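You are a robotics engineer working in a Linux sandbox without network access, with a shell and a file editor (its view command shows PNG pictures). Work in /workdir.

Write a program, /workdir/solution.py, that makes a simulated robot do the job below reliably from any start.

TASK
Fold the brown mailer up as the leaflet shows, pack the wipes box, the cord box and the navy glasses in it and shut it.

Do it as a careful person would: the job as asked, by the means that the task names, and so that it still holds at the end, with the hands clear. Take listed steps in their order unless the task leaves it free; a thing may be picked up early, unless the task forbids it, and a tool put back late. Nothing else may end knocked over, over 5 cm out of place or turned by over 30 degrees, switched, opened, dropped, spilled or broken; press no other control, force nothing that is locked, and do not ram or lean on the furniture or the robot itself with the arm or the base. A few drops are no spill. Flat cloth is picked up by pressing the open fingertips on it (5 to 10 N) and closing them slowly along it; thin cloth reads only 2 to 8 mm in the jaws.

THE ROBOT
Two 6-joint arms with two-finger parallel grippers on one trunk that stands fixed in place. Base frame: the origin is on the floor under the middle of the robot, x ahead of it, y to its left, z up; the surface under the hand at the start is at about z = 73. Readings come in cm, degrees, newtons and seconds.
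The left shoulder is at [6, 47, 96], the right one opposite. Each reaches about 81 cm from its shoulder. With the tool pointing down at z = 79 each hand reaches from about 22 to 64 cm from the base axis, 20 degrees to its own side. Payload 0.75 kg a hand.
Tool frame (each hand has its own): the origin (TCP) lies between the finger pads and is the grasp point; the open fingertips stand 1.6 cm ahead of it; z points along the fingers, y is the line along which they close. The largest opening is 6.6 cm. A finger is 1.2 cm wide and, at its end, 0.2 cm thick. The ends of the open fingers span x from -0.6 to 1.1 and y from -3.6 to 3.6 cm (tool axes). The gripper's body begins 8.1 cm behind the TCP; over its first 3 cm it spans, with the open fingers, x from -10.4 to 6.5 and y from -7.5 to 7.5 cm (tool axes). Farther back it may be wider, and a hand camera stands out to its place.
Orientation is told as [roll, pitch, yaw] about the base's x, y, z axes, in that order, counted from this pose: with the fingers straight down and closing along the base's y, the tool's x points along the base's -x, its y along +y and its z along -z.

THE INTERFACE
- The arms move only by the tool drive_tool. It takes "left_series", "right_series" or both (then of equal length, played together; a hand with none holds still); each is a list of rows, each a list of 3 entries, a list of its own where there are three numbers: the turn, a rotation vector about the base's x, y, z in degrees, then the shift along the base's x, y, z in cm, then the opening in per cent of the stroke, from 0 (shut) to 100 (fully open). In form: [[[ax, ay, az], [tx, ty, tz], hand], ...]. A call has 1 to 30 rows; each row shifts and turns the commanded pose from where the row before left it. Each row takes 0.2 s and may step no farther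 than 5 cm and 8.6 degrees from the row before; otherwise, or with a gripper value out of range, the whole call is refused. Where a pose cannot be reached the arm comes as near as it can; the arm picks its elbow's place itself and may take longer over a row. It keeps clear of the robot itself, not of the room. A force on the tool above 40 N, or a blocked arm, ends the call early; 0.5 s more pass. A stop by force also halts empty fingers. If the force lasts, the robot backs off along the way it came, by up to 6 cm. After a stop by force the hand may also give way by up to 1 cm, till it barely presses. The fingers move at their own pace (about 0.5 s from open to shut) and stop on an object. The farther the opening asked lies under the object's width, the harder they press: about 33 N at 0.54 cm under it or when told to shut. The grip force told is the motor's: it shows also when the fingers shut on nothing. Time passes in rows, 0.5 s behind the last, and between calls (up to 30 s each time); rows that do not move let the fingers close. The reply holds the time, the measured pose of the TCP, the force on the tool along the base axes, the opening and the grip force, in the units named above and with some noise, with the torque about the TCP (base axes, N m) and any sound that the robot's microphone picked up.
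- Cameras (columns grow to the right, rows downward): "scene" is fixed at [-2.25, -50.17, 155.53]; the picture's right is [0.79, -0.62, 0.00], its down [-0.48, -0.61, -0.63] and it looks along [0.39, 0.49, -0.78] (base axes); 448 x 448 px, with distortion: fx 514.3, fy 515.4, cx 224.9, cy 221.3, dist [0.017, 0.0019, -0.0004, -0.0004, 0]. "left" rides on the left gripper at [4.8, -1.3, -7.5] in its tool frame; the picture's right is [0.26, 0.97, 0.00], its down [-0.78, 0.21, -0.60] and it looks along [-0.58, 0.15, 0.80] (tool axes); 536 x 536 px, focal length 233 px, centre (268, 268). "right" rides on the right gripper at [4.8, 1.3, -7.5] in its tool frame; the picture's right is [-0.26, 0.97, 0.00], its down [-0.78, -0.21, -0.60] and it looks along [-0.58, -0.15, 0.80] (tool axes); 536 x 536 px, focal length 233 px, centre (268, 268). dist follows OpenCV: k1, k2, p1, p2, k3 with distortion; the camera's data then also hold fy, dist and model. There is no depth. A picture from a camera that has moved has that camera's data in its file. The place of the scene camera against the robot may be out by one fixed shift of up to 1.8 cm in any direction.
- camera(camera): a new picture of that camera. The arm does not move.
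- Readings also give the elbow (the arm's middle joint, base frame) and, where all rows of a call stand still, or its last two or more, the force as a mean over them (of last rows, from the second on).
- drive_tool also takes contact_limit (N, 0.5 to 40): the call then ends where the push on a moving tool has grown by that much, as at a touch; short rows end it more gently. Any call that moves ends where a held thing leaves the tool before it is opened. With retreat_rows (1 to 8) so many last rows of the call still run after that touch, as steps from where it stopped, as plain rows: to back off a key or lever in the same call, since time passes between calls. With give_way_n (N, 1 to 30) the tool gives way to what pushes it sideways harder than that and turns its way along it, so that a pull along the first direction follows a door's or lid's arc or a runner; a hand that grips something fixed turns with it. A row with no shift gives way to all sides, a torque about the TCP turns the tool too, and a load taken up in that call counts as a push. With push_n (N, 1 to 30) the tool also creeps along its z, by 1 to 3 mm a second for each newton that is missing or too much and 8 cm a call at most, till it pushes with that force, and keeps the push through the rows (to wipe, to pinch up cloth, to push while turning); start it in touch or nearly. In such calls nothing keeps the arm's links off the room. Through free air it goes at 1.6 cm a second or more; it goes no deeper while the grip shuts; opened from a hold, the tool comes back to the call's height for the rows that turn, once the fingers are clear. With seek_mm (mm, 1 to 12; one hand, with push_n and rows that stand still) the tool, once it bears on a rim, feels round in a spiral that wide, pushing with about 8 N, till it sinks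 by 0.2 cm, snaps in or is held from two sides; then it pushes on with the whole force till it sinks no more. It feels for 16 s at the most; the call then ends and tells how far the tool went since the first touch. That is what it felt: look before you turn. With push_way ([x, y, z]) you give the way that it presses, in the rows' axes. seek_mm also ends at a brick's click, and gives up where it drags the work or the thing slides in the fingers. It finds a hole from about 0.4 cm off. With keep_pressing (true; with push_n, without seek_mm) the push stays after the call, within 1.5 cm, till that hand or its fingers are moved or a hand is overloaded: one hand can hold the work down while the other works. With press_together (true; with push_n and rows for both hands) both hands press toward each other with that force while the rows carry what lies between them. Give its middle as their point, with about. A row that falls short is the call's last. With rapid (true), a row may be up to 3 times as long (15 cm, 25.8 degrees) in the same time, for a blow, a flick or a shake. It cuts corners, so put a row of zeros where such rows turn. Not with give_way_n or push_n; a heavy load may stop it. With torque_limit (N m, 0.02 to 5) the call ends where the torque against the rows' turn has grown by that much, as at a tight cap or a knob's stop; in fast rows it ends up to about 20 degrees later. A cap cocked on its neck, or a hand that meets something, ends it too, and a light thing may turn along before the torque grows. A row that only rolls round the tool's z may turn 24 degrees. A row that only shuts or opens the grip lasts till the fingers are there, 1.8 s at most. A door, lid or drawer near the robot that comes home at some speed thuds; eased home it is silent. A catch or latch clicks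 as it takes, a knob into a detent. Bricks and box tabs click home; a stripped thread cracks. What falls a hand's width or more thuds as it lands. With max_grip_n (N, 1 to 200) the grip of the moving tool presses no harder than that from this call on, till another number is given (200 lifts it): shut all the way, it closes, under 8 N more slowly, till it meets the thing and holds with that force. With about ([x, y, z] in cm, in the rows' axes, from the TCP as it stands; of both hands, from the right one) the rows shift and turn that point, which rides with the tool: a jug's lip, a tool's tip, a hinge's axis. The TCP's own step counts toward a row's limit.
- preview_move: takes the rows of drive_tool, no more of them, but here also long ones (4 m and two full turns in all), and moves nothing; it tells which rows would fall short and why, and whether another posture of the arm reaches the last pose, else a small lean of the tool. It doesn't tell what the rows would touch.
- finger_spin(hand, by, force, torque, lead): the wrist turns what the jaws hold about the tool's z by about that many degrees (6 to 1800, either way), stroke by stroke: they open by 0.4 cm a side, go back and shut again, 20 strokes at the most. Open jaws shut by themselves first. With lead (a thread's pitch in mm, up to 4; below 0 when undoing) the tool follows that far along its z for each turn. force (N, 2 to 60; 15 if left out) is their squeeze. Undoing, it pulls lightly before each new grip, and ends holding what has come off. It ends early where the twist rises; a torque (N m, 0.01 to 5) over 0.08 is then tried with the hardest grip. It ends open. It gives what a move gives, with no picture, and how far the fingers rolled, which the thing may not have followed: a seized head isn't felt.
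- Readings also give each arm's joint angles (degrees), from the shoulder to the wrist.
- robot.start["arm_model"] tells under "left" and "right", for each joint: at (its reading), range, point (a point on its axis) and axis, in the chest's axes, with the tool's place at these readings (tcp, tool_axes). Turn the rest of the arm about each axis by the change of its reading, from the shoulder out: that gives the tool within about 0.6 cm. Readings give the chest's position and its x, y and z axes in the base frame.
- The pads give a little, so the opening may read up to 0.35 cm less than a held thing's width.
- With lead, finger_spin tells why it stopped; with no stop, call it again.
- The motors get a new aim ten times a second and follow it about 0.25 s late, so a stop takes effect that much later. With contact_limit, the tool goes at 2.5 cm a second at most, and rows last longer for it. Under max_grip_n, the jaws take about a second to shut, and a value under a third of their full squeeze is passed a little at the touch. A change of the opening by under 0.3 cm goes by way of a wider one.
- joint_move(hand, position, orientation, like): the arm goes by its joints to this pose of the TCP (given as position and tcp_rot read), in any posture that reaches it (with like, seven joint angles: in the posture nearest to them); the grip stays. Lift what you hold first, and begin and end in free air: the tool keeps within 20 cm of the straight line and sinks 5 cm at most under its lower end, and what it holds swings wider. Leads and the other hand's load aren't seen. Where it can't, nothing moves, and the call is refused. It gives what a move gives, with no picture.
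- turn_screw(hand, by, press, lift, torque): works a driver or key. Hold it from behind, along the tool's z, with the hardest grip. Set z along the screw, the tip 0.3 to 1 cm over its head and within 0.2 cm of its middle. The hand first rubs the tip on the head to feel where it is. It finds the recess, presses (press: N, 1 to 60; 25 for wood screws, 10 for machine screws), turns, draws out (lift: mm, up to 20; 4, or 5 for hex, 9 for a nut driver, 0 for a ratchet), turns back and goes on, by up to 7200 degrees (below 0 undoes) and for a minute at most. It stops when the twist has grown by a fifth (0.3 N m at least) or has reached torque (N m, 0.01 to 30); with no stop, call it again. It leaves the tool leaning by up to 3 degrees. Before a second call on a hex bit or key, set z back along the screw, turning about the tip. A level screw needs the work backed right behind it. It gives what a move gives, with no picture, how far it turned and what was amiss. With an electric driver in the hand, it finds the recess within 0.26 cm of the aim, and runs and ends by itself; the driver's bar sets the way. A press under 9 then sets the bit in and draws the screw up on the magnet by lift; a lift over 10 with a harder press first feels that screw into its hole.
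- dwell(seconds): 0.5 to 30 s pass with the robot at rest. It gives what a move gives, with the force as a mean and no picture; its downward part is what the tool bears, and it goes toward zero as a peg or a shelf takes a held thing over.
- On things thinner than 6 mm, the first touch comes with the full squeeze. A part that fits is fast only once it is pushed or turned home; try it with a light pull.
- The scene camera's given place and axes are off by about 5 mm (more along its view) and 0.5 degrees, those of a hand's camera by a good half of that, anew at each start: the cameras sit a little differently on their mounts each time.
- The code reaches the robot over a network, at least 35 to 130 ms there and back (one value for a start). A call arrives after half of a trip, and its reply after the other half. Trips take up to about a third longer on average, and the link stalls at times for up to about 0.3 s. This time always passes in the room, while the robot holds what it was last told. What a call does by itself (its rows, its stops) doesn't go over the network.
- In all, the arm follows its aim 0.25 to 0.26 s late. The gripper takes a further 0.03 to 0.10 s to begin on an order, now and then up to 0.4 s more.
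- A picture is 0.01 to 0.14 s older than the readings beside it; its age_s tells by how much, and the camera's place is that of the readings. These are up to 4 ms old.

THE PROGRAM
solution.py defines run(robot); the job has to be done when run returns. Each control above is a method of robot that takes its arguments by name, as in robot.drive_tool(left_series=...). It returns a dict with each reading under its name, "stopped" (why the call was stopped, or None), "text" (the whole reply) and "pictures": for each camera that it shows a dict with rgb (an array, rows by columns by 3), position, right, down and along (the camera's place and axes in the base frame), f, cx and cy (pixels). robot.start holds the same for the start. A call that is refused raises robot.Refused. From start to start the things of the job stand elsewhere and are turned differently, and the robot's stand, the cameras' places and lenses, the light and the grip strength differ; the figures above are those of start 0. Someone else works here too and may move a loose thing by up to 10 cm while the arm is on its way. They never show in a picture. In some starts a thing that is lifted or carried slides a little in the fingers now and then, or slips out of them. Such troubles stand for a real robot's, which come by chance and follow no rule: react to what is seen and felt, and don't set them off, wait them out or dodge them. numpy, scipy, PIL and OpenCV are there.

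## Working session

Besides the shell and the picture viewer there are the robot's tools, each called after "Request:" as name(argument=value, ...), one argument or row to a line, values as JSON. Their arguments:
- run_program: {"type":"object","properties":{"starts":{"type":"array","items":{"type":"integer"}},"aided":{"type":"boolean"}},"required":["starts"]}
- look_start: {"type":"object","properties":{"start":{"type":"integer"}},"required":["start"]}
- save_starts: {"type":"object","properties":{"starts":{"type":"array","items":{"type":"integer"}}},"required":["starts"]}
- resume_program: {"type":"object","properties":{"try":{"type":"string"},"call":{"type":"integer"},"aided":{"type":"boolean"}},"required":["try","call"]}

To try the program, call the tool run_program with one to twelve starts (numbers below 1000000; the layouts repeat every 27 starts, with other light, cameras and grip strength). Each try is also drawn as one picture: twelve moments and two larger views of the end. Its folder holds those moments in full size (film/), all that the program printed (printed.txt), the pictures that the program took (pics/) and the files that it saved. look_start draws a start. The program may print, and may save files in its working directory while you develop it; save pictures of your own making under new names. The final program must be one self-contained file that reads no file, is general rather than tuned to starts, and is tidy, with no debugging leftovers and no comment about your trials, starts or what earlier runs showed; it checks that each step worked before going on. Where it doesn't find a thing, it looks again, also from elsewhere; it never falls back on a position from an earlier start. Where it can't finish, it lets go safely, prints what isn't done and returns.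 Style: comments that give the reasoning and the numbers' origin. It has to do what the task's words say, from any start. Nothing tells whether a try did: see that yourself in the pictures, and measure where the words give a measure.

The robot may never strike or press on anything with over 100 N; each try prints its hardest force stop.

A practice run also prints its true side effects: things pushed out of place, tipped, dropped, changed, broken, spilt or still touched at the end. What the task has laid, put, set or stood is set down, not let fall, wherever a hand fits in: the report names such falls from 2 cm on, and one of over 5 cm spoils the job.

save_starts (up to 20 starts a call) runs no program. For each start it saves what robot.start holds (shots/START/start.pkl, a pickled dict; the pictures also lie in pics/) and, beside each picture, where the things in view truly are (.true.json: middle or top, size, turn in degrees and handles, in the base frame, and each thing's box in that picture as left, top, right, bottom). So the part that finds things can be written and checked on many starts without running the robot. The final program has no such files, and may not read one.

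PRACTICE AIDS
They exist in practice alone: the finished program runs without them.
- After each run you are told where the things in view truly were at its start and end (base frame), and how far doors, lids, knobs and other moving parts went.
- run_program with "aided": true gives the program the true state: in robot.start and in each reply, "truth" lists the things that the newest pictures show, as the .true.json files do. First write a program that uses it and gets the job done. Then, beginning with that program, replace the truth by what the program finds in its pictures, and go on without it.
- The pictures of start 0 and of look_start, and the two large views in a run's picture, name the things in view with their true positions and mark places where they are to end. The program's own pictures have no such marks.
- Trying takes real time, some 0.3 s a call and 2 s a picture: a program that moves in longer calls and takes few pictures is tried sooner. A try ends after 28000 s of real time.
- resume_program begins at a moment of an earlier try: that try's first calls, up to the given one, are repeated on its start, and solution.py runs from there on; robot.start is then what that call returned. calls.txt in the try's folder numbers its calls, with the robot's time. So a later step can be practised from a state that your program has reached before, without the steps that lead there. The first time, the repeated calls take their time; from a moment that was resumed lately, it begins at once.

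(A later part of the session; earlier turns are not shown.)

```bash
cd /workdir && cat src/a_core.py src/b_model.py
```

```text
import itertools
import re
from collections import namedtuple
from functools import cache, cached_property

import cv2
import numpy as np
from scipy.optimize import least_squares
from scipy.spatial import KDTree
from scipy.spatial.transform import Rotation

# ---------------------------------------------------------------- geometry
# Lengths are in cm, angles in degrees and forces in newtons throughout.

X, Y, Z = np.eye(3)
LEFT, RIGHT = 1, -1
SIDES = (LEFT, RIGHT)
NAME = {LEFT: "left", RIGHT: "right"}


class Trouble(Exception):
    """A step could not be done; the text says which."""


def vec(*values):
    return np.array(values, float)


def unit(v):
    return np.asarray(v, float) / np.linalg.norm(v)


def sin(angle):
    return np.sin(np.radians(angle))


def cos(angle):
    return np.cos(np.radians(angle))


def atan2(y, x):
    return np.degrees(np.arctan2(y, x))


def wrap(angle, period=360.0):
    return (angle + period / 2) % period - period / 2


def rot_x(a):
    c, s = cos(a), sin(a)
    return np.array([[1, 0, 0], [0, c, -s], [0, s, c]])


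def rot_y(a):
    c, s = cos(a), sin(a)
    return np.array([[c, 0, s], [0, 1, 0], [-s, 0, c]])


def rot_z(a):
    c, s = cos(a), sin(a)
    return np.array([[c, -s, 0], [s, c, 0], [0, 0, 1]])


def turn(rotation_vector):
    return Rotation.from_rotvec(rotation_vector, degrees=True).as_matrix()


def turn_of(matrix):
    return Rotation.from_matrix(matrix).as_rotvec(degrees=True)


def tool_axes(along, x_hint):
    """The tool's axes with the fingers along a direction and x as near to a hint as can be."""
    z = unit(along)
    x = unit(x_hint - z * (x_hint @ z))
    return np.column_stack([x, np.cross(z, x), z])


# ---------------------------------------------------------------- the arms
# Link lengths and joint ranges are those of robot.start["arm_model"].

ELBOW = vec(5.955, 0, 30)
FOREARM, HAND = 30.0, 19.97
TIP = 1.6                       # the fingertips stand this far ahead of the TCP
STROKE = 6.6
FLANGE = np.array([[0, 0, 1.0], [0, 1, 0], [-1, 0, 0]])
JOINT_LOW, JOINT_HIGH = vec(-175, -104, 2, -175, -105, -175), vec(175, 70, 178, 175, 126, 175)
# The joints are springs with friction. Measured as command minus reading: degrees lost to
# friction, degrees of sag per N m of weight, and degrees given per N m from outside.
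FRICTION = vec(0.29, 0.62, 0.52, 0.07, 0.11, 0.29)
SAG = vec(0, -0.11, -0.24, -1.2, -0.6, -0.8)
GIVE = vec(0.6, 0.22, 0.25, 0.72, 0.72, 1.0)

# A hand's goal: the point between the fingertips, the tool's axes, the opening, the force to exert.
Pose = namedtuple("Pose", "tip axes gap push", defaults=(np.zeros(3),))


def shoulder(side):
    return vec(6, 47 * side, 96)


def chain(side, q):
    """TCP, tool axes, and a point and the axis of each joint, at the joint angles q."""
    waist = rot_z(q[0])
    upper = waist @ rot_y(q[1])
    fore = upper @ rot_y(q[2] - 90)
    rolled = fore @ rot_x(q[3])
    hand = rolled @ rot_y(q[4]) @ rot_x(q[5])
    root = shoulder(side)
    elbow = root + upper @ ELBOW
    wrist = elbow + fore[:, 0] * FOREARM
    points = np.array([root, root, elbow, wrist, wrist, wrist])
    axes = np.array([Z, waist[:, 1], waist[:, 1], fore[:, 0], rolled[:, 1], hand[:, 0]])
    return wrist + hand[:, 0] * HAND, hand @ FLANGE, points, axes


def solve_joints(side, tcp, axes, near=None):
    """The joint angles for a pose: with the wrist bent down, or the way that is nearer to `near`."""
    reach = tcp - axes[:, 2] * HAND - shoulder(side)
    upper, bend = np.linalg.norm(ELBOW), atan2(ELBOW[0], ELBOW[2])
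    span = min(np.linalg.norm(reach), upper + FOREARM - 1e-6)
    lift = np.degrees(np.arccos((upper ** 2 + span ** 2 - FOREARM ** 2) / (2 * upper * span)))
    inner = np.degrees(np.arccos((upper ** 2 + FOREARM ** 2 - span ** 2) / (2 * upper * FOREARM)))
    arm = vec(atan2(reach[1], reach[0]), atan2(np.hypot(*reach[:2]), reach[2]) - lift - bend,
              180 - inner + bend)
    w = (rot_z(arm[0]) @ rot_y(arm[1] + arm[2] - 90)).T @ axes @ FLANGE.T
    wrist = vec(atan2(w[1, 0], -w[2, 0]), atan2(np.hypot(w[1, 0], w[2, 0]), w[0, 0]),
                atan2(w[0, 1], w[0, 2]))
    flipped = wrap(wrist * vec(1, -1, 1) + vec(180, 0, 180))
    if near is not None and abs(flipped - near[3:]).sum() < abs(wrist - near[3:]).sum():
        wrist = flipped
    return np.r_[arm, wrist]


def hand_parts(side, pose):
    """The hand as convex pieces, each by its corners: fingers, rail, motor block, camera, wrist."""
    def block(x, y, z):
        return np.array(list(itertools.product(x, y, z)), float)

    half = pose.gap / 2
    # Distance behind the tip, half width and thickness of a finger, as the cameras show them.
    finger = np.vstack([block((-width, width), (half, half + thickness), (-back,))
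                        for back, width, thickness in ((0, 0.55, 0.2), (4, 1.7, 2.1), (6.6, 2.7, 2.85), (9.3, 2.8, 2.85))])
    parts = (finger, finger * (1, -1, 1), block((-3, 3), (-7.5, 7.5), (-9.5, -13.6)),
             block((-10.8, -3), (-2.1, 2.1), (-10.6, -16.1)),
             block((3, 6.6), vec(-0.9, 0.9) - 1.3 * side, (-8.7, -11.1)), block((-3.2, 3), (-3, 3), (-13.6, -23.6)))
    return [part @ pose.axes.T + pose.tip for part in parts]


@cache
def hand_skin(side, gap):
    """Points on the hand, about a centimetre and a half apart, in its own axes."""
    share = np.linspace(0, 1, 9)[:, None, None, None]
    parts = hand_parts(side, Pose(np.zeros(3), np.eye(3), gap))
    points = np.vstack(parts + [(part[:, None] * share + part * (1 - share)).reshape(-1, 3) for part in parts])
    return points[np.unique(np.round(points / 1.6), axis=0, return_index=True)[1]]


def hand_points(side, pose):
    return hand_skin(side, round(pose.gap)) @ pose.axes.T + pose.tip


def backed(pose, distance):
    """The pose drawn back along the fingers, with no force."""
    return pose._replace(tip=pose.tip - pose.axes[:, 2] * distance, push=np.zeros(3))


def shifted(pose, shift):
    return pose._replace(tip=pose.tip + shift, push=np.zeros(3))


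class Arm:
    """Turns true poses into the commands that bring a soft, slightly miscounted arm there."""

    def __init__(self, side, reading):
        self.side, self.name = side, NAME[side]
        self.miscount = np.zeros(6)     # true joint angles minus read ones
        self.askew = np.zeros(6)        # turn and shift of the camera on its mount
        self.grey = np.full(3, 140.0)   # the bare table's colour to that camera
        self.drag = np.zeros(6)         # which way each joint last moved, from -1 to 1
        self.read(reading)
        self.goal = self.pose()
        self.resume()

    def read(self, reading):
        angles = np.delete(reading[self.name + "_joint angles"], 2).astype(float)
        angles[[0, 3, 5]] *= -self.side
        self.read_tcp = vec(*reading[self.name + "_position"])
        self.read_axes = Rotation.from_euler(
            "xyz", reading[self.name + "_tcp_rot"], degrees=True).as_matrix() @ np.diag([-1, 1, -1])
        self.joints = solve_joints(self.side, self.read_tcp, self.read_axes, angles)
        self.opening = reading[self.name + "_opening"]
        self.force = vec(*reading.get(self.name + "_mean force", reading[self.name + "_wrist_force"]))

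    def pose(self):
        """Where the hand truly is."""
        tcp, axes = chain(self.side, self.joints + self.miscount)[:2]
        return Pose(tcp + axes[:, 2] * TIP, axes, self.opening)

    def miss(self, pose):
        return np.linalg.norm(self.pose().tip - pose.tip)

    def is_free(self):
        """In free air a hand reads under 5 N, unless friction shows in that; 7 N push it off by 0.5 cm or more."""
        return np.linalg.norm(self.force) < 7 or self.miss(self.goal) < 0.4

    def resume(self, push=np.zeros(3)):
        """Plan on from where the hand is, exerting that force."""
        self.goal = self.pose()._replace(gap=self.goal.gap, push=push)
        self.planned = self.joints
        self.command = self.command_for(self.joints, push)

    def joints_for(self, pose, near=None):
        tcp = pose.tip - pose.axes[:, 2] * TIP
        return solve_joints(self.side, tcp, pose.axes, near) - self.miscount

    def slack(self, pose):
        """How many degrees the joints keep from their ends, and the wrist from its dead point."""
        q = self.joints_for(pose)
        return min((q - JOINT_LOW).min(), (JOINT_HIGH - q).min(), q[2] - 14, q[4] - 14)

    def command_for(self, q, push):
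        tcp, axes, points, pivots = chain(self.side, q)
        # Weight (N), centre and last carrying joint of the upper arm, the forearm and the hand.
        links = ((7.7, points[1] + 0.75 * (points[2] - points[1]), 1),
                 (7.3, points[2] + pivots[3] * 18.8, 2), (7.0, points[3] + axes @ vec(-2.2, 0, 9.8), 5))
        weight = sum((np.cross(centre - points, -load * Z) * pivots).sum(1) * (np.arange(6) <= last)
                     for load, centre, last in links) / 100
        outside = (np.cross(tcp + axes[:, 2] * TIP - points, push) * pivots).sum(1) / 100
        return chain(self.side, q + SAG * weight + FRICTION * self.drag + GIVE * outside)[:2]

    def step(self, pose):
        """The turn and shift of the command that take the hand on to a pose close by."""
        q = self.joints_for(pose, self.planned)
        self.drag = np.clip(self.drag + (q - self.planned) / 0.06, -1, 1)
        before, self.command = self.command, self.command_for(q, pose.push)
        self.planned, self.goal = q, pose
        return turn_of(self.command[1] @ before[1].T), self.command[0] - before[0]

    def between(self, a, b, share):
        """A pose on the straight way from a to b.

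        Wide turns follow the joints, which keeps the wrist clear of its dead point.
        """
        spin = turn_of(b.axes @ a.axes.T)
        axes = turn(spin * share) @ a.axes
        if self.swing(a, b) > 30:
            first, last = self.joints_for(a), self.joints_for(b)
            axes = chain(self.side, first + (last - first) * share + self.miscount)[1]
        return Pose(a.tip + (b.tip - a.tip) * share, axes, a.gap + (b.gap - a.gap) * share,
                    a.push + (b.push - a.push) * share)

    def swing(self, a, b):
        """How far the joint that turns most has to turn from a to b."""
        return abs(self.joints_for(b) - self.joints_for(a)).max()


class Rig:
    """Both arms, moved together along lists of poses."""

    def __init__(self, robot):
        self.robot = robot
        self.arms = {side: Arm(side, robot.start) for side in SIDES}
        self.clicks = 0
        self.carrying = False

    def move(self, paths, pace=3.0, turn_pace=7.0, rest=0, free=False, **options):
        """Follow paths {side: poses} in step, at `pace` cm a row. False if the robot stopped short.

        With free, the hands end in free air, and their readings correct the planning.
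        """
        paths = {side: [self.arms[side].goal, *([path] if isinstance(path, Pose) else path)]
                 for side, path in paths.items()}
        stages = []
        for index in range(1, max(map(len, paths.values()))):
            legs = {side: (path + path[-1:] * index)[index - 1:index + 1] for side, path in paths.items()}
            count = int(max(max(np.linalg.norm(b.tip - a.tip) / pace, np.linalg.norm(b.push - a.push) / 8,
                                self.arms[side].swing(a, b) / turn_pace)
                            for side, (a, b) in legs.items())) + 1
            stages += [{side: self.arms[side].between(a, b, k / count) for side, (a, b) in legs.items()}
                       for k in range(1, count + 1)]
        stages += stages[-1:] * rest
        while stages:
            stages = self.play(stages, options)
        if stages is None:
            return False
        if free:
            loose = [side for side in paths if self.arms[side].is_free()]
            for side in loose:
                self.arms[side].resume()
            return len(loose) == len(paths)
        return True

    def play(self, stages, options):
        """Send as many stages as fit in one call. Gives those that remain, None if the way is barred."""
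        rows, owners = {side: [] for side in stages[0]}, []
        for number, stage in enumerate(stages, 1):
            steps = {side: self.arms[side].step(pose) for side, pose in stage.items()}
            # A row may hold 8.6 degrees and 5 cm at the most, and a call 30 rows.
            parts = int(max(max(np.linalg.norm(spin) / 8.4, np.linalg.norm(shift) / 4.8)
                            for spin, shift in steps.values())) + 1
            for side, (spin, shift) in steps.items():
                opening = float(np.clip(stage[side].gap / STROKE * 100, 0, 100))
                rows[side] += [[(spin / parts).tolist(), (shift / parts).tolist(), opening]] * parts
            owners += [number] * parts
            if len(owners) > 26:
                break
        reply = self.robot.drive_tool(**{NAME[side] + "_series": rows[side] for side in rows}, **options)
        self.clicks += reply["text"].count("click")
        still = {side: (arm.read_tcp, arm.read_axes) for side, arm in self.arms.items()
                 if all(np.linalg.norm(row[1]) < 0.01 for row in rows.get(side, ()))}
        for arm in self.arms.values():
            arm.read(reply)
        # A stop resets the commands of both hands, a pose out of reach that of the one.
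        goals = {side: arm.goal for side, arm in self.arms.items()}
        reset = [arm for arm in self.arms.values()
                 if reply["stopped"] or arm.name + " hand out of reach" in reply["text"]]
        for arm in reset:
            arm.resume(-arm.force)
            arm.command = still.get(arm.side, arm.command)
        # Card that gives way between the fingers is taken for a lost load: both hands then go on.
        slid = re.search(r"stopped in row (\d+).*held thing left", reply["text"])
        if slid and not self.carrying:
            number = owners[min(int(slid[1]), len(owners)) - 1]
            return [{**goals, **stage} for stage in stages[min(number, len(stages) - 1):]]
        return None if reset else stages[owners[-1]:]

    def place(self, paths, within=0.1, **options):
        """Move through free air, and correct until the readings agree with the last poses."""
        ends = {side: path if isinstance(path, Pose) else path[-1] for side, path in paths.items()}
        for _ in range(3):
            if not self.move(paths, free=True, **options):
                return False
            paths = {side: end for side, end in ends.items() if self.arms[side].miss(end) > within}
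            if not paths:
                break
        return all(self.arms[side].miss(end) < 0.6 for side, end in paths.items())


# ---------------------------------------------------------------- the mailer
# Its own axes: u toward the lid, v to the left, z up, from the middle of the base on the table.
# The outlines were measured on pictures of the flat blank.

TABLE = 73.0
CARD = 0.3
HALF_DEPTH, HALF_WIDTH = 5.15, 9.83     # the base's creases
WALL = 6.3                              # from a wall's foot crease to its top
EAR_CREASE, WING_CREASE, TUCK_CREASE = 9.48, 8.7, 21.41
SIDE_END = 22.9                         # the free edge of an inner wall

# A panel hangs on its parent by a crease that lies `at` from the middle in the direction `out`.
Panel = namedtuple("Panel", "parent out at outline")


def cut_blank():
    def box(u0, u1, v):
        return np.array([(u0, -v), (u1, -v), (u1, v), (u0, v)], float)

    panels = {
        "base": Panel(None, X, 0, box(-HALF_DEPTH, HALF_DEPTH, HALF_WIDTH)),
        "front": Panel("base", -X, HALF_DEPTH, box(-11.47, -HALF_DEPTH, EAR_CREASE)),
        "back": Panel("base", X, HALF_DEPTH, box(HALF_DEPTH, 11.45, EAR_CREASE)),
        "lid": Panel("back", X, 11.45, box(11.45, TUCK_CREASE, WING_CREASE)),
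        "tuck": Panel("lid", X, TUCK_CREASE, np.array([
            (TUCK_CREASE, -8.25), (25.3, -8.25), (26.55, -7.7), (27.08, -6.3),
            (27.08, 6.3), (26.55, 7.7), (25.3, 8.25), (TUCK_CREASE, 8.25)])),
    }
    ear = np.array([(5.45, EAR_CREASE), (11.25, EAR_CREASE), (11.12, 11.7), (9.68, 14.25), (5.45, 14.25)])
    for side in SIDES:
        for name, parent, at, outline in (
                ("back ear", "back", EAR_CREASE, ear),
                ("front ear", "front", EAR_CREASE, ear[::-1] * (-1, 1)),
                ("outer", "base", HALF_WIDTH, [(-5.28, HALF_WIDTH), (5.28, HALF_WIDTH), (5.28, 16.12), (-5.28, 16.12)]),
                ("top", ("outer", side), 16.12, [(-4.85, 16.12), (4.85, 16.12), (4.85, 16.82), (-4.85, 16.82)]),
                ("inner", ("top", side), 16.82, [(-4.85, 16.82), (4.85, 16.82), (4.58, SIDE_END), (-4.58, SIDE_END)]),
                ("wing", "lid", WING_CREASE, [(11.7, WING_CREASE), (20.8, WING_CREASE), (18.83, 14.07),
                                              (15.95, 14.07), (13.9, 12.67), (12.35, 10.85)])):
            panels[name, side] = Panel(parent, Y * side, at, (np.array(outline) * (1, side))[::side])
    return panels


PANELS = cut_blank()
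SLABS = {name: np.array([(*corner, z) for corner in panel.outline for z in (0, CARD)]) for name, panel in PANELS.items()}
CREASES = [name for name in PANELS if name != "base"]


@cache
def borders(name):
    """The outward normal of each edge of a panel, and the edge's distance from the origin."""
    outline = PANELS[name].outline
    edges = np.roll(outline, -1, 0) - outline
    normals = edges[:, ::-1] * (1, -1) / np.linalg.norm(edges, axis=1)[:, None]
    return normals, (outline * normals).sum(1, keepdims=True)


def beyond(name, points):
    """How far points of the flat blank lie outside a panel; below zero within it."""
    normals, distances = borders(name)
    return (normals @ points[:, :2].T - distances).max(0)


def strip(side):
    """The three panels that are rolled into a side wall."""
    return ("outer", side), ("top", side), ("inner", side)


class Mailer:
    """Where the mailer lies, and how far each crease is folded."""

    def __init__(self, x, y, yaw, angles=None):
        self.centre, self.yaw, self.axes = vec(x, y, TABLE), yaw, rot_z(yaw)
        self.angles = {**dict.fromkeys(CREASES, 0.0), **(angles or {})}

    def folded(self, angles):
        return Mailer(*self.centre[:2], self.yaw, {**self.angles, **angles})

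    def toward(self, x, y, share):
        """The mailer a share of the way to lying square at a place."""
        return Mailer(*(self.centre[:2] * (1 - share) + vec(x, y) * share), self.yaw * (1 - share), self.angles)

    @cached_property
    def frames(self):
        """For each panel, the turn and shift that take it from the flat blank to its place."""
        frames = {"base": (self.axes, self.centre)}
        for name in CREASES:
            panel = PANELS[name]
            angle = self.angles[name]
            fold = rot_y(-angle * panel.out[0]) if panel.out[0] else rot_x(angle * panel.out[1])
            pivot = panel.out * panel.at + Z * CARD / 2
            axes, origin = frames[panel.parent]
            frames[name] = axes @ fold, origin + axes @ (pivot - fold @ pivot)
        return frames

    def point(self, panel, u, v, z=CARD / 2):
        """Where a point of the flat blank now is, in the mailer's own axes."""
        axes, origin = self.frames[panel]
        return (axes @ vec(u, v, z) + origin - self.centre) @ self.axes

    def corners(self):
        """For each panel, the corners of both its faces."""
        return [SLABS[name] @ axes.T + origin for name, (axes, origin) in self.frames.items()]

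    def distance(self, points):
        """How near the nearest of the points comes to the card."""
        nearest = np.inf
        for name, (axes, origin) in self.frames.items():
            flat = (points - origin) @ axes
            nearest = min(nearest, np.hypot(np.maximum(beyond(name, flat), 0), flat[:, 2] - CARD / 2).min())
        return nearest - CARD / 2

    def pose(self, side, point, axes, gap=0.0, push=(0, 0, 0), spot=(0, 0, 0)):
        """A hand's pose from the mailer's axes, given for the left hand and mirrored for the right.

        `spot` is the part of the hand that is to be at the point, from between the fingertips.
        """
        mirror = np.diag([1.0, side, 1.0])
        frame = self.axes @ mirror
        return Pose(self.centre + frame @ (vec(*point) - axes @ vec(*spot)), frame @ axes @ mirror,
                    gap, frame @ vec(*push))

    def on(self, side, panel, point, axes, gap=0.0, push=(0, 0, 0)):
        """The same for a hand that rides on a panel: point and axes are those on the flat blank."""
        fold = self.axes.T @ self.frames[panel][0]
        return self.pose(side, self.point(panel, *point), fold @ axes, gap, push)


def aim(heading, dip, roll=0.0):
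    """Tool axes with the fingers toward a heading, dipped below the level, closing on the level.

    The camera is then under the hand and its motor block on top; `roll` turns about the fingers.
    """
    return rot_z(heading) @ rot_y(dip) @ FLANGE @ rot_z(roll)


# ---------------------------------------------------------------- the things to pack

Thing = namedtuple("Thing", "name size")
WIPES = Thing("wipes box", (7.5, 5.0, 1.6))
CORD = Thing("cord box", (7.0, 4.5, 1.6))
GLASSES = Thing("navy glasses", (13.7, 4.7, 2.7))
THINGS = (WIPES, CORD, GLASSES)
Place = namedtuple("Place", "foot yaw")
```

```bash
cd /workdir && cat src/c_1view.py src/c_3things.py
```

```text
# ---------------------------------------------------------------- pictures
# Only the hands' cameras are used: an arm often hides the table from the scene camera.

Edges = namedtuple("Edges", "panel points pixels normals")


def mount(side):
    """The given place and axes (right, down, along) of a hand's camera in its tool frame."""
    return vec(4.82, -1.28 * side, -7.46), rot_z(-90 - 14.83 * side) @ rot_x(36.64) @ rot_z(180)


def sample(image, pixels):
    """The image at fractional pixels; zero outside it."""
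    flat = pixels.reshape(-1, pixels.shape[-2], 2).astype(np.float32)
    return cv2.remap(image, flat, None, cv2.INTER_LINEAR).reshape(pixels.shape[:-1] + image.shape[2:])


def paint(image, pixels, value=1):
    """Fill the convex hull of the pixels."""
    corners = cv2.convexHull(np.round(np.clip(pixels, -4000, 4000) * 8).astype(np.int32))
    cv2.fillConvexPoly(image, corners, value, shift=3)


def disc(radius):
    return cv2.getStructuringElement(cv2.MORPH_ELLIPSE, (2 * radius + 1,) * 2)


def grown(mask, radius):
    return cv2.dilate(mask.astype(np.uint8), disc(radius)) > 0


def lattice(xs, ys, z):
    return np.stack([*np.meshgrid(xs, ys, indexing="ij"), np.full((len(xs), len(ys)), z)], -1)


class View:
    """A picture from a hand's camera, and where that camera truly stood."""

    def __init__(self, arm, picture, other):
        self.arm, self.focal, self.middle = arm, picture["f"], vec(picture["cx"], picture["cy"]) - 0.5
        place, axes = mount(arm.side)
        tool = np.column_stack([picture[name] for name in ("right", "down", "along")]) @ axes.T
        self.joints = solve_joints(arm.side, picture["position"] - tool @ place, tool, arm.joints)
        self.settle(arm.miscount, arm.askew)
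        self.rgb = cv2.GaussianBlur(picture["rgb"].astype(np.float32), (0, 0), 0.7)
        self.brown = self.rgb[..., 0] - self.rgb[..., 2]
        joints = chain(other.side, other.joints + other.miscount)[2]
        cube = np.array(list(itertools.product((-3.0, 3.0), repeat=3)))
        limbs = [np.vstack([a + cube, b + cube]) for a, b in (joints[1:3], joints[2:4])]
        hidden = np.zeros(self.brown.shape, np.uint8)
        for part in (*hand_parts(arm.side, arm.pose())[:2], *hand_parts(other.side, other.pose()), *limbs):
            self.paint(hidden, part)
        hidden[[0, -1]] = hidden[:, [0, -1]] = 1
        self.clear = (~grown(hidden, 6)).astype(np.float32)

    def settle(self, miscount, askew):
        tcp, tool = chain(self.arm.side, self.joints + miscount)[:2]
        place, axes = mount(self.arm.side)
        self.place, self.axes = tcp + tool @ (place + askew[3:]), tool @ turn(askew[:3]) @ axes

    def project(self, points):
        seen = (points - self.place) @ self.axes
        return self.middle + self.focal * seen[..., :2] / np.maximum(seen[..., 2:], 0.01)

    def paint(self, image, corners, value=1):
        """Draw a convex body, without the part that lies behind the lens."""
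        depth = (corners - self.place) @ self.axes[:, 2] - 1.0
        if depth.max() <= 0:
            return
        if depth.min() < 0:
            a, b = np.nonzero((depth[:, None] > 0) & (depth <= 0))
            cuts = corners[a] + (corners[b] - corners[a]) * (depth[a] / (depth[a] - depth[b]))[:, None]
            corners = np.vstack([corners[depth > 0], cuts])
        scale = len(image) / len(self.brown)
        paint(image, (self.project(corners) + 0.5) * scale - 0.5, value)

    def colours(self):
        """Logarithms of red, green and blue against those of the bare table."""
        return np.log((self.rgb + 4) / (self.arm.grey + 4)).astype(np.float32)

    def card(self):
        """From 1 where the picture shows card to -1 where it does not; 0 where an arm hides it."""
        red, _, blue = np.moveaxis(self.colours(), -1, 0)
        # Card is 0.45 to 0.7 redder than the table on this scale, in light and in shade.
        return np.clip(np.minimum(red - blue - 0.25, 1.1 - red + blue) / 0.1, -1, 1) * self.clear

    def edges(self, points, along, outward, reach):
        """Near each point of an outline, the pixel where the brown ends, and how sharply it does."""
        pixels = self.project(points)
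        tangents = self.project(points + 0.1 * along) - pixels
        tangents /= np.linalg.norm(tangents, axis=1)[:, None] + 1e-9
        normals = tangents[:, ::-1] * (-1, 1)
        normals *= np.sign(((self.project(points + 0.1 * outward) - pixels) * normals).sum(1))[:, None]
        steps = np.arange(-reach - 1, reach + 1.01, 0.25)
        lines = pixels[:, None] + normals[:, None] * steps[:, None]
        profile = np.mean([sample(self.brown, lines + k * tangents[:, None]) for k in (-1.5, 0, 1.5)], 0)
        fall = profile[:, :-8] - profile[:, 8:]
        found = pixels + normals * steps[4:-4][fall.argmax(1)][:, None]
        return found, normals, fall.max(1) * sample(self.clear, found) * sample(self.clear, pixels)


def rim(spacing=0.5):
    """Points along the panels' outlines: the panel's number, the point, its outward normal, and
    whether the table lies beside it on the flat blank."""
    rows = []
    for number, panel in enumerate(PANELS.values()):
        for a, b in zip(panel.outline, np.roll(panel.outline, -1, 0)):
            count = int(np.linalg.norm(b - a) / spacing)
            rows += [(number, *(a + (b - a) * (k + 0.5) / count), 0, *unit(b - a)[::-1] * (1, -1), 0) for k in range(count)]
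    rows = np.array(rows)
    points, normals = rows[:, 1:4], rows[:, 4:]
    bare = np.min([beyond(name, points + normals * out) for name in PANELS for out in (0.3, 0.8)], 0) > 0.2
    return rows[:, 0].astype(int), points, normals, bare


RIM_PANEL, RIM_POINT, RIM_NORMAL, RIM_BARE = rim()


def spot_blank(view):
    """Where the flat blank fits best on the table as one picture shows it, and how much of it is seen."""
    cell, half = 0.8, 38
    xs, ys = np.arange(-15, 85, cell), np.arange(-60, 60, cell)
    seen = sample(view.card(), view.project(lattice(xs, ys, TABLE + CARD)))
    shape = np.zeros((2 * half + 1,) * 2, np.uint8)
    for panel in PANELS.values():
        paint(shape, panel.outline[:, ::-1] / cell + half)
    # Only a band on either side of the outline counts, for the floor is brown as well.
    stencil = (grown(shape == 0, 4) & (shape > 0)).astype(np.float32) - (grown(shape, 4) & (shape == 0))
    stencil += 0.3 * shape
    best = []
    for yaw in range(-90, 90, 3):
        turned = cv2.warpAffine(stencil, cv2.getRotationMatrix2D((half, half), yaw, 1), stencil.shape)
        _, score, _, (column, row) = cv2.minMaxLoc(cv2.matchTemplate(seen, turned, cv2.TM_CCORR))
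        best.append((score / abs(stencil).sum(), xs[row + half], ys[column + half], yaw))
    score, *place = max(best)
    return Mailer(*place), score


def trace_blank(view):
    """Match the flat blank's outline in a picture whose own place is in doubt."""
    mailer, score = spot_blank(view)
    if score < 0.15:
        return None
    flat, outward = RIM_POINT[RIM_BARE] + CARD * Z, RIM_NORMAL[RIM_BARE]

    def placed(error):
        axes = turn(error[:3])
        return axes @ mailer.axes, view.place + axes @ (mailer.centre - view.place) + error[3:]

    def misses(error):
        axes, origin = placed(error)
        return np.r_[((view.project(flat[good] @ axes.T + origin) - pixels[good]) * normals[good]).sum(1), 0.1 * error]

    error = np.zeros(6)
    for reach in (16, 12, 8, 5, 3, 3):
        axes, origin = placed(error)
        pixels, normals, fall = view.edges(flat @ axes.T + origin, np.cross(outward, Z) @ axes.T, outward @ axes.T, reach)
        good = fall > 6
        if good.sum() < 50:
            return None
        error = least_squares(misses, error, loss="cauchy", f_scale=reach / 5).x
    if np.median(abs(misses(error))) > 0.6:
        return None
    return mailer, Edges(0, flat[good], pixels[good], normals[good])


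def table_grey(views):
    """The colour of the bare table to one camera: the commonest that is about neutral."""
    points = lattice(np.arange(28, 66), np.arange(-36, 30), TABLE)
    rgb = np.vstack([sample(view.rgb * view.clear[..., None], view.project(points)).reshape(-1, 3) for view in views])
    rgb = rgb[rgb.min(1) > 50]
    warmth = np.log(rgb[:, 0] / rgb[:, 2])
    return np.median(rgb[abs(warmth - np.percentile(warmth, 20)) < 0.12], 0)


def calibrate(views):
    """Find the arms' miscounts, the cameras' seats and the flat blank's place from pictures of it."""
    arms = list(dict.fromkeys(view.arm for view in views))
    for arm in arms:
        arm.grey = table_grey([view for view in views if view.arm is arm])
    traces = {view: trace for view in views if (trace := trace_blank(view))}
    if not traces:
        return None
    # How far each is to be expected off: six joints, the camera's turn and place.
    doubt = np.tile(np.r_[1, 1, 1, 3, 2, 2.5, [0.25] * 3, [0.2] * 3], len(arms))

    def misses(unknown):
        mailer, found = Mailer(*unknown[:3]), []
        for view, (_, edges) in traces.items():
            view.settle(*np.split(unknown[3:].reshape(len(arms), -1)[arms.index(view.arm)], 2))
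            found.append(((view.project(edges.points @ mailer.axes.T + mailer.centre) - edges.pixels) * edges.normals).sum(1))
        return found

    first = np.median([(*mailer.centre[:2], mailer.yaw) for mailer, _ in traces.values()], 0)
    unknown = np.r_[first, 0 * doubt]
    for scale in (5.0, 0.6):
        unknown = least_squares(lambda x: np.concatenate([*misses(x), np.tile(x[3:] / doubt * 0.2, 25)]),
                                unknown, loss="cauchy", f_scale=scale).x
    agreeing = [view.arm for view, miss in zip(traces, misses(unknown)) if np.median(abs(miss)) < 0.9]
    DEV(locals())
    if any(agreeing.count(arm) < 0.3 * len(views) for arm in arms):
        return None
    for arm, values in zip(arms, unknown[3:].reshape(len(arms), -1)):
        arm.miscount, arm.askew = np.split(values, 2)
        arm.resume()
    for view in views:
        view.settle(view.arm.miscount, view.arm.askew)
    return Mailer(*unknown[:3])


# ---------------------------------------------------------------- finding the things

def corners_of(thing, place, margin=0.0):
    half = vec(*thing.size[:2]) / 2 + margin
    return np.array(list(itertools.product(*zip(-half, half), (0, thing.size[2])))) @ rot_z(place.yaw).T + place.foot


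def likeness(view, thing):
    """From 0 to 1, how much each pixel has the thing's colour and not that of the tray, the tin or the card."""
    red, green, blue = np.moveaxis(view.colours(), -1, 0)
    tests = {WIPES: (green - red - 0.15, green - blue),
             CORD: (red - green - 0.33, 0.3 - abs(green - blue)),
             GLASSES: (blue - green - 0.15, 0.35 - abs(green - red), -red - 0.2)}[thing]
    return np.clip(np.min(tests, 0) / 0.12, 0, 1)


def stencil_of(thing, yaw, slant, cell, half):
    """The thing as it shows on a level plane through its top, from a camera at that slant."""
    def cells(points):
        return ((points[:, :2] - points[:, 2:] * slant) / cell + half)[:, ::-1]

    shape = np.zeros((2 * half + 1,) * 2, np.uint8)
    if thing is GLASSES:
        # Half of the front, from the bridge round one rim and its hinge. It is arched and lies aslant.
        line = np.array([(0, 1.1), (0.9, 1.0), (1.5, 1.85), (2.6, 2.25), (4.2, 2.2), (5.7, 1.5), (6.7, 1.45), (5.9, 1.3),
                         (5.9, 0.2), (5.4, -1.3), (4.5, -2.05), (3.4, -2.25), (2.25, -1.85), (1.3, -0.75), (0.9, 1.0)])
        x, y = np.vstack([line[::-1] * (-1, 1), line]).T
        frame = cells(np.c_[x, y, -0.07 * x - 0.02 * x ** 2] @ rot_z(yaw).T)
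        cv2.polylines(shape, [np.round(frame * 8).astype(np.int32)], False, 255, 1, cv2.LINE_AA, 3)
    else:
        paint(shape, cells(corners_of(thing, Place(-thing.size[2] * Z, yaw))))
    around = grown(shape, 5) & (shape == 0)
    return np.float32(shape / shape.sum() - around / around.sum())


def spot_thing(view, thing):
    """How well the thing is seen in a picture, and its place; (0, None) if it is not clearly seen."""
    cell, half, height = 0.2, 42, 2.05 if thing is GLASSES else thing.size[2]
    xs, ys = np.arange(6, 84, cell), np.arange(-66, 54, cell)
    points = lattice(xs, ys, TABLE + height)
    slants = (view.place - points)[..., :2] / (view.place[2] - TABLE - height)
    seen = sample(likeness(view, thing) * view.clear, view.project(points)) * (np.linalg.norm(slants, axis=2) < 1.5)
    if thing is not GLASSES:
        seen = cv2.morphologyEx(seen, cv2.MORPH_CLOSE, disc(5))     # fills in the white print
    _, _, blobs, middles = cv2.connectedComponentsWithStats(grown(seen > 0.5, 4).astype(np.uint8))
    best = 0.0, None
    for area, (column, row) in zip(blobs[1:, 4] * cell ** 2, middles[1:].astype(int)):
        top, left = row - half - 15, column - half - 15
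        if not 30 < area < 250 or min(top, left) < 0 or row + half >= len(xs) or column + half >= len(ys):
            continue
        patch = seen[top:row + half + 16, left:column + half + 16]
        for yaw in range(0, 360 if thing is GLASSES else 180, 2):
            stencil = stencil_of(thing, yaw, slants[row, column], cell, half)
            _, score, _, (j, i) = cv2.minMaxLoc(cv2.matchTemplate(patch, stencil, cv2.TM_CCORR))
            if score > best[0]:
                best = score, Place(vec(xs[top + i + half], ys[left + j + half], TABLE), yaw)
    score, place = best
    if place and thing is not GLASSES and sample(view.clear, view.project(corners_of(thing, place))).mean() < 0.85:
        return 0.0, None
    return best if score > (0.36 if thing is GLASSES else 0.75) else (0.0, None)


class Ground:
    """A map of the table top, half a centimetre to the cell."""
    CELL = 0.5
    XS, YS = np.arange(10, 80, CELL), np.arange(-60, 55, CELL)

    def __init__(self, views, mailer, places):
        points = lattice(self.XS, self.YS, TABLE)
        bare = shown = marked = 0
        for view in views:
            pixels, colours = view.project(points), view.colours()
            # Shadows are soft, while things as pale as the table still have sharp edges.
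            sharp = cv2.morphologyEx(cv2.GaussianBlur(colours[..., 1], (0, 0), 1), cv2.MORPH_GRADIENT, np.ones((5, 5)))
            colours, clear = sample(colours, pixels), sample(view.clear, pixels) > 0.99
            steep = np.linalg.norm((points - view.place)[..., :2], axis=2) < view.place[2] - TABLE
            marked = marked + (clear & steep) * (grown(clear & (sample(sharp, pixels) > 0.2), 2) - 0.55)
            grey = clear & (np.ptp(colours, axis=2) < 0.13)
            if grey.any():
                bare = bare + (grey & (abs(colours[..., 1] - np.median(colours[grey, 1]) + 0.2) < 0.45))
                shown = shown + clear
        bare = (bare >= 0.5 * shown) & (shown >= 2)
        own = self.cover(mailer.corners()) | self.cover([corners_of(*item, 2.0) for item in places.items()])
        # The table's top is convex, so it is the hull of the wide bare patches round the blank.
        self.table = np.zeros(bare.shape, np.uint8)
        _, patches = cv2.connectedComponents(grown(~grown(~bare, 4), 4).astype(np.uint8))
        beside = np.setdiff1d(patches[grown(own, 2) & (points[..., 0] > mailer.centre[0])], 0)
        paint(self.table, np.argwhere(np.isin(patches, beside) | self.cover(mailer.corners()[2:5]))[:, ::-1])
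        self.table = self.table > 0
        marked = ~grown(~grown((marked > 0) & ~grown(own, 4) & ~grown(~self.table, 4), 3), 4)
        self.clutter = grown(~grown(~self.table | (bare & ~marked) | grown(own, 3), 2), 2)

    def cover(self, bodies):
        """The cells under convex bodies."""
        mask = np.zeros((len(self.XS), len(self.YS)), np.uint8)
        for corners in bodies:
            paint(mask, (corners[:, 1::-1] - (self.YS[0], self.XS[0])) / self.CELL)
        return mask > 0

    def room_for(self, corners, taken):
        """The points, a centimetre apart, at which a body keeps off the taken cells."""
        stencil = np.zeros((41, 41), np.uint8)
        paint(stencil, corners[:, 1::-1] / self.CELL + 20)
        free = cv2.dilate(taken.astype(np.uint8), stencil, borderValue=1) == 0
        return lattice(self.XS, self.YS, TABLE)[::2, ::2][free[::2, ::2]]
```

```bash
cd /workdir && cat src/d_1hands.py
```

```text
# ---------------------------------------------------------------- getting about and looking

CORNER = 0.55       # half the width of a fingertip
TRIES = 4
# The left hand's tip, heading, dip and roll for the first pictures. The wrist is turned in many
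# ways, so that each joint's miscount shows by itself.
SURVEY = ((34, 12, 20, 0, 80, 0), (28, 17, 12, -90, 90, -45), (41, 13, 18, -60, 60, 0), (37, 13, 18, -30, 65, 170),
          (40, 24, 13, -120, 30, 0), (34, 24, 11, -90, 45, -135), (41, 13, 14, -120, 30, 180), (35, 25, 16, -65, 45, 140))
# Two places for a camera beside the mailer, some 30 degrees apart as seen from it.
STATIONS = ((-2, 27, 24), (13, 31, 15))


def lowest_spot(axes, gap):
    """The corner of the fingertips that meets a level surface first."""
    return vec(0.4 - CORNER * np.tanh(30 * axes[2, 0]), -gap / 2 * np.tanh(30 * axes[2, 1]), 0)


def deck_distance(points):
    """The robot's deck ends at x = 17.6 and has its top at z = 83.3."""
    return np.maximum(points[:, 0] - 17.6, points[:, 2] - 83.3).min()


class Hands:
    """Moves the hands round the mailer, and keeps up with how it lies."""

    def __init__(self, robot):
        self.rig = Rig(robot)
        self.arms = self.rig.arms
        self.mailer = None
        self.halted = False
        self.holds = {}     # where on the mailer a hand holds it down

    def go(self, paths, **options):
        self.halted = False
        if not self.rig.move(paths, **options):
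            raise Trouble("an arm was stopped")

    def work(self, paths, **options):
        """A stroke against the card. After a stop the further strokes are left out, up to the move that lets go."""
        holding = {side: arm.goal._replace(push=0.8 * arm.goal.push) for side, arm in self.arms.items() if side not in paths}
        if not self.halted and not self.rig.move(paths, **options):
            self.halted = True
            rep('!! halted', *SIDES)
            if holding:     # a stop ends the other hand's push too
                self.rig.move(holding)

    def place(self, paths, **options):
        if not self.rig.place(paths, **options):
            raise Trouble("an arm was stopped")

    def clearance(self, side, pose):
        """How far a hand keeps from the mailer, the deck, and things up to 2 cm high on the table."""
        points = hand_points(side, pose)
        return min(self.mailer.distance(points), deck_distance(points), points[:, 2].min() - TABLE - 2)

    def route(self, side, start, end):
        """The way between two poses that keeps clear best: straight, or round the side."""
        arm, ways = self.arms[side], [[start, end]]
        other = KDTree(hand_points(-side, self.arms[-side].goal))
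        for v, z in itertools.product((22, 30), (16, 11)):
            hub = self.mailer.pose(side, (-3, v, z), start.axes).tip
            middle = arm.between(start, end, 0.5)._replace(tip=hub)
            wide = [shifted(pose, side * Y * np.clip(side * (hub - pose.tip)[1], 0, 12)) for pose in (start, end)]
            ways += [[start, middle, end], [start, start._replace(tip=hub), end._replace(tip=hub), end],
                     [start, wide[0], middle, wide[1], end]]
        best, least = None, np.inf
        for way in ways:
            risk = 0.0
            for a, b in zip(way, way[1:]):
                count = int(max(np.linalg.norm(b.tip - a.tip) / 2.5, arm.swing(a, b) / 12)) + 1
                for pose in (arm.between(a, b, (k + 0.5) / count) for k in range(count) if risk < least):
                    room = min(self.clearance(side, pose), arm.slack(pose) / 3 + 2,
                               other.query(hand_points(side, pose), distance_upper_bound=3)[0].min() - 1)
                    risk += max(0.0, 1.8 - room) ** 3
            if risk < least:
                best, least = way, risk
            if least < 0.2:
                break
        DEV_ROUTE(locals())
        return best

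    def travel(self, targets, approach=0.0, within=2.0):
        """Bring hands to poses in free air: out along the fingers, across, and in along the fingers."""
        paths = {}
        for side, target in targets.items():
            here = backed(self.arms[side].goal, 0)
            clear = next((pose for pose in (backed(here, distance) for distance in range(8))
                          if self.clearance(side, pose) > 2), backed(here, 8))
            slowing = [backed(target, distance) for distance in (3, 1.5, 0.5, 0) if distance < approach]
            paths[side] = [here, *self.route(side, clear, backed(target, approach)), *slowing]
            self.holds.pop(side, None)
        self.place(paths, within=within, pace=4.0)

    def withdraw(self):
        """Let go of whatever the hands hold or press on, and back them off."""
        order = sorted(self.arms.items(), key=lambda item: item[0] in self.holds)
        self.rig.carrying, self.halted, self.holds = False, False, {}
        for side, arm in order:
            pose = arm.pose()._replace(gap=min(arm.opening + 1.5, STROKE) if arm.opening > 0.1 else 0.0)
            self.rig.move({side: pose}, rest=2, max_grip_n=200)
            if self.mailer and self.clearance(side, pose) < 2:
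                self.rig.move({side: backed(pose, 5)}, pace=1.5, free=True)

    def view(self, side):
        picture = self.rig.robot.camera(camera=NAME[side])["pictures"][NAME[side]]
        return View(self.arms[side], picture, self.arms[-side])

    def survey(self):
        """Calibrate on the flat blank. Gives the pictures."""
        for _ in range(3):
            views = []
            for *tip, heading, dip, roll in SURVEY:
                self.rig.move({side: Mailer(0, 0, 0).pose(side, tip, aim(heading, dip, roll), STROKE) for side in SIDES},
                              pace=4.0, rest=1, free=True)
                views += [self.view(side) for side in SIDES]
            self.mailer = calibrate(views)
            if self.mailer:
                return views
        raise Trouble("the flat mailer was not found")

    def lookout(self, side, station, target):
        """The pose that aims a hand's camera at a target; the fingers leave the most in view 8 degrees off their line."""
        sight = vec(*target) - station
        axes = aim(atan2(sight[1], sight[0]), atan2(-sight[2], np.hypot(*sight[:2])) + 8)
        return self.mailer.pose(side, station, axes, STROKE, spot=mount(LEFT)[0] - TIP * Z)

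    def look(self, expected=None):
        """Look at the mailer from both sides; `expected` gives the creases that were just worked on."""
        before, self.mailer = self.mailer, self.mailer.folded(expected or {})
        corners = dict(zip(PANELS, self.mailer.corners()))
        middle = np.mean([corners[name].mean(0) for name in expected or ["lid"]], 0)
        target = 0.6 * (middle - self.mailer.centre) @ self.mailer.axes
        views = [self.view(side) for side in self.holds]
        free = [side for side in SIDES if side not in self.holds]
        for station in STATIONS[::-1]:
            self.travel({side: self.lookout(side, station, target * (1, side, 1)) for side in free})
            views += [self.view(side) for side in free]
        self.mailer = track(views, self.mailer, before)

    def glance(self):
        """Check on the mailer from where the hands are."""
        self.mailer = track([self.view(side) for side in SIDES], self.mailer, self.mailer)

    def until(self, done, step, *args):
        """Repeat a step till the mailer is seen to be as it should. Each step is told its try's number."""
        for attempt in range(TRIES):
            if done(self.mailer.angles):
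                return
            try:
                rep(f"== {step.__name__}{args} {attempt}")
                step(*args, attempt)
            except Trouble as trouble:
                rep(f"!! {trouble}", *SIDES)
                self.withdraw()
                self.look()
        if not done(self.mailer.angles):
            raise Trouble(f"could not {step.__name__.replace('_', ' ')}")

    def hold_down(self, side, point, axes=aim(-90, 58, 180), gap=0.0):
        """Press the blank on the table with both fingertips; 22 N hold against a push of 10 N."""
        if self.holds.get(side) == point:
            return
        if -side in self.holds:
            self.travel({-side: self.lookout(-side, STATIONS[0], (2, 0, 3))})
        pose = self.mailer.pose(side, (*point, CARD), axes, gap, spot=lowest_spot(axes, gap))
        self.travel({side: shifted(pose, 1.2 * Z)}, 8, 0.3)
        self.go({side: [pose, pose._replace(push=-22 * Z)]}, pace=0.5)
        # Friction adds to the reading, which has to keep well under the 40 N that stop the robot.
        excess = np.linalg.norm(self.arms[side].force) - 24
        if excess > 2:
            self.go({side: pose._replace(push=(min(excess, 6) - 22) * Z)})
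        self.holds[side] = point
        rep("held", side)
        self.glance()
```

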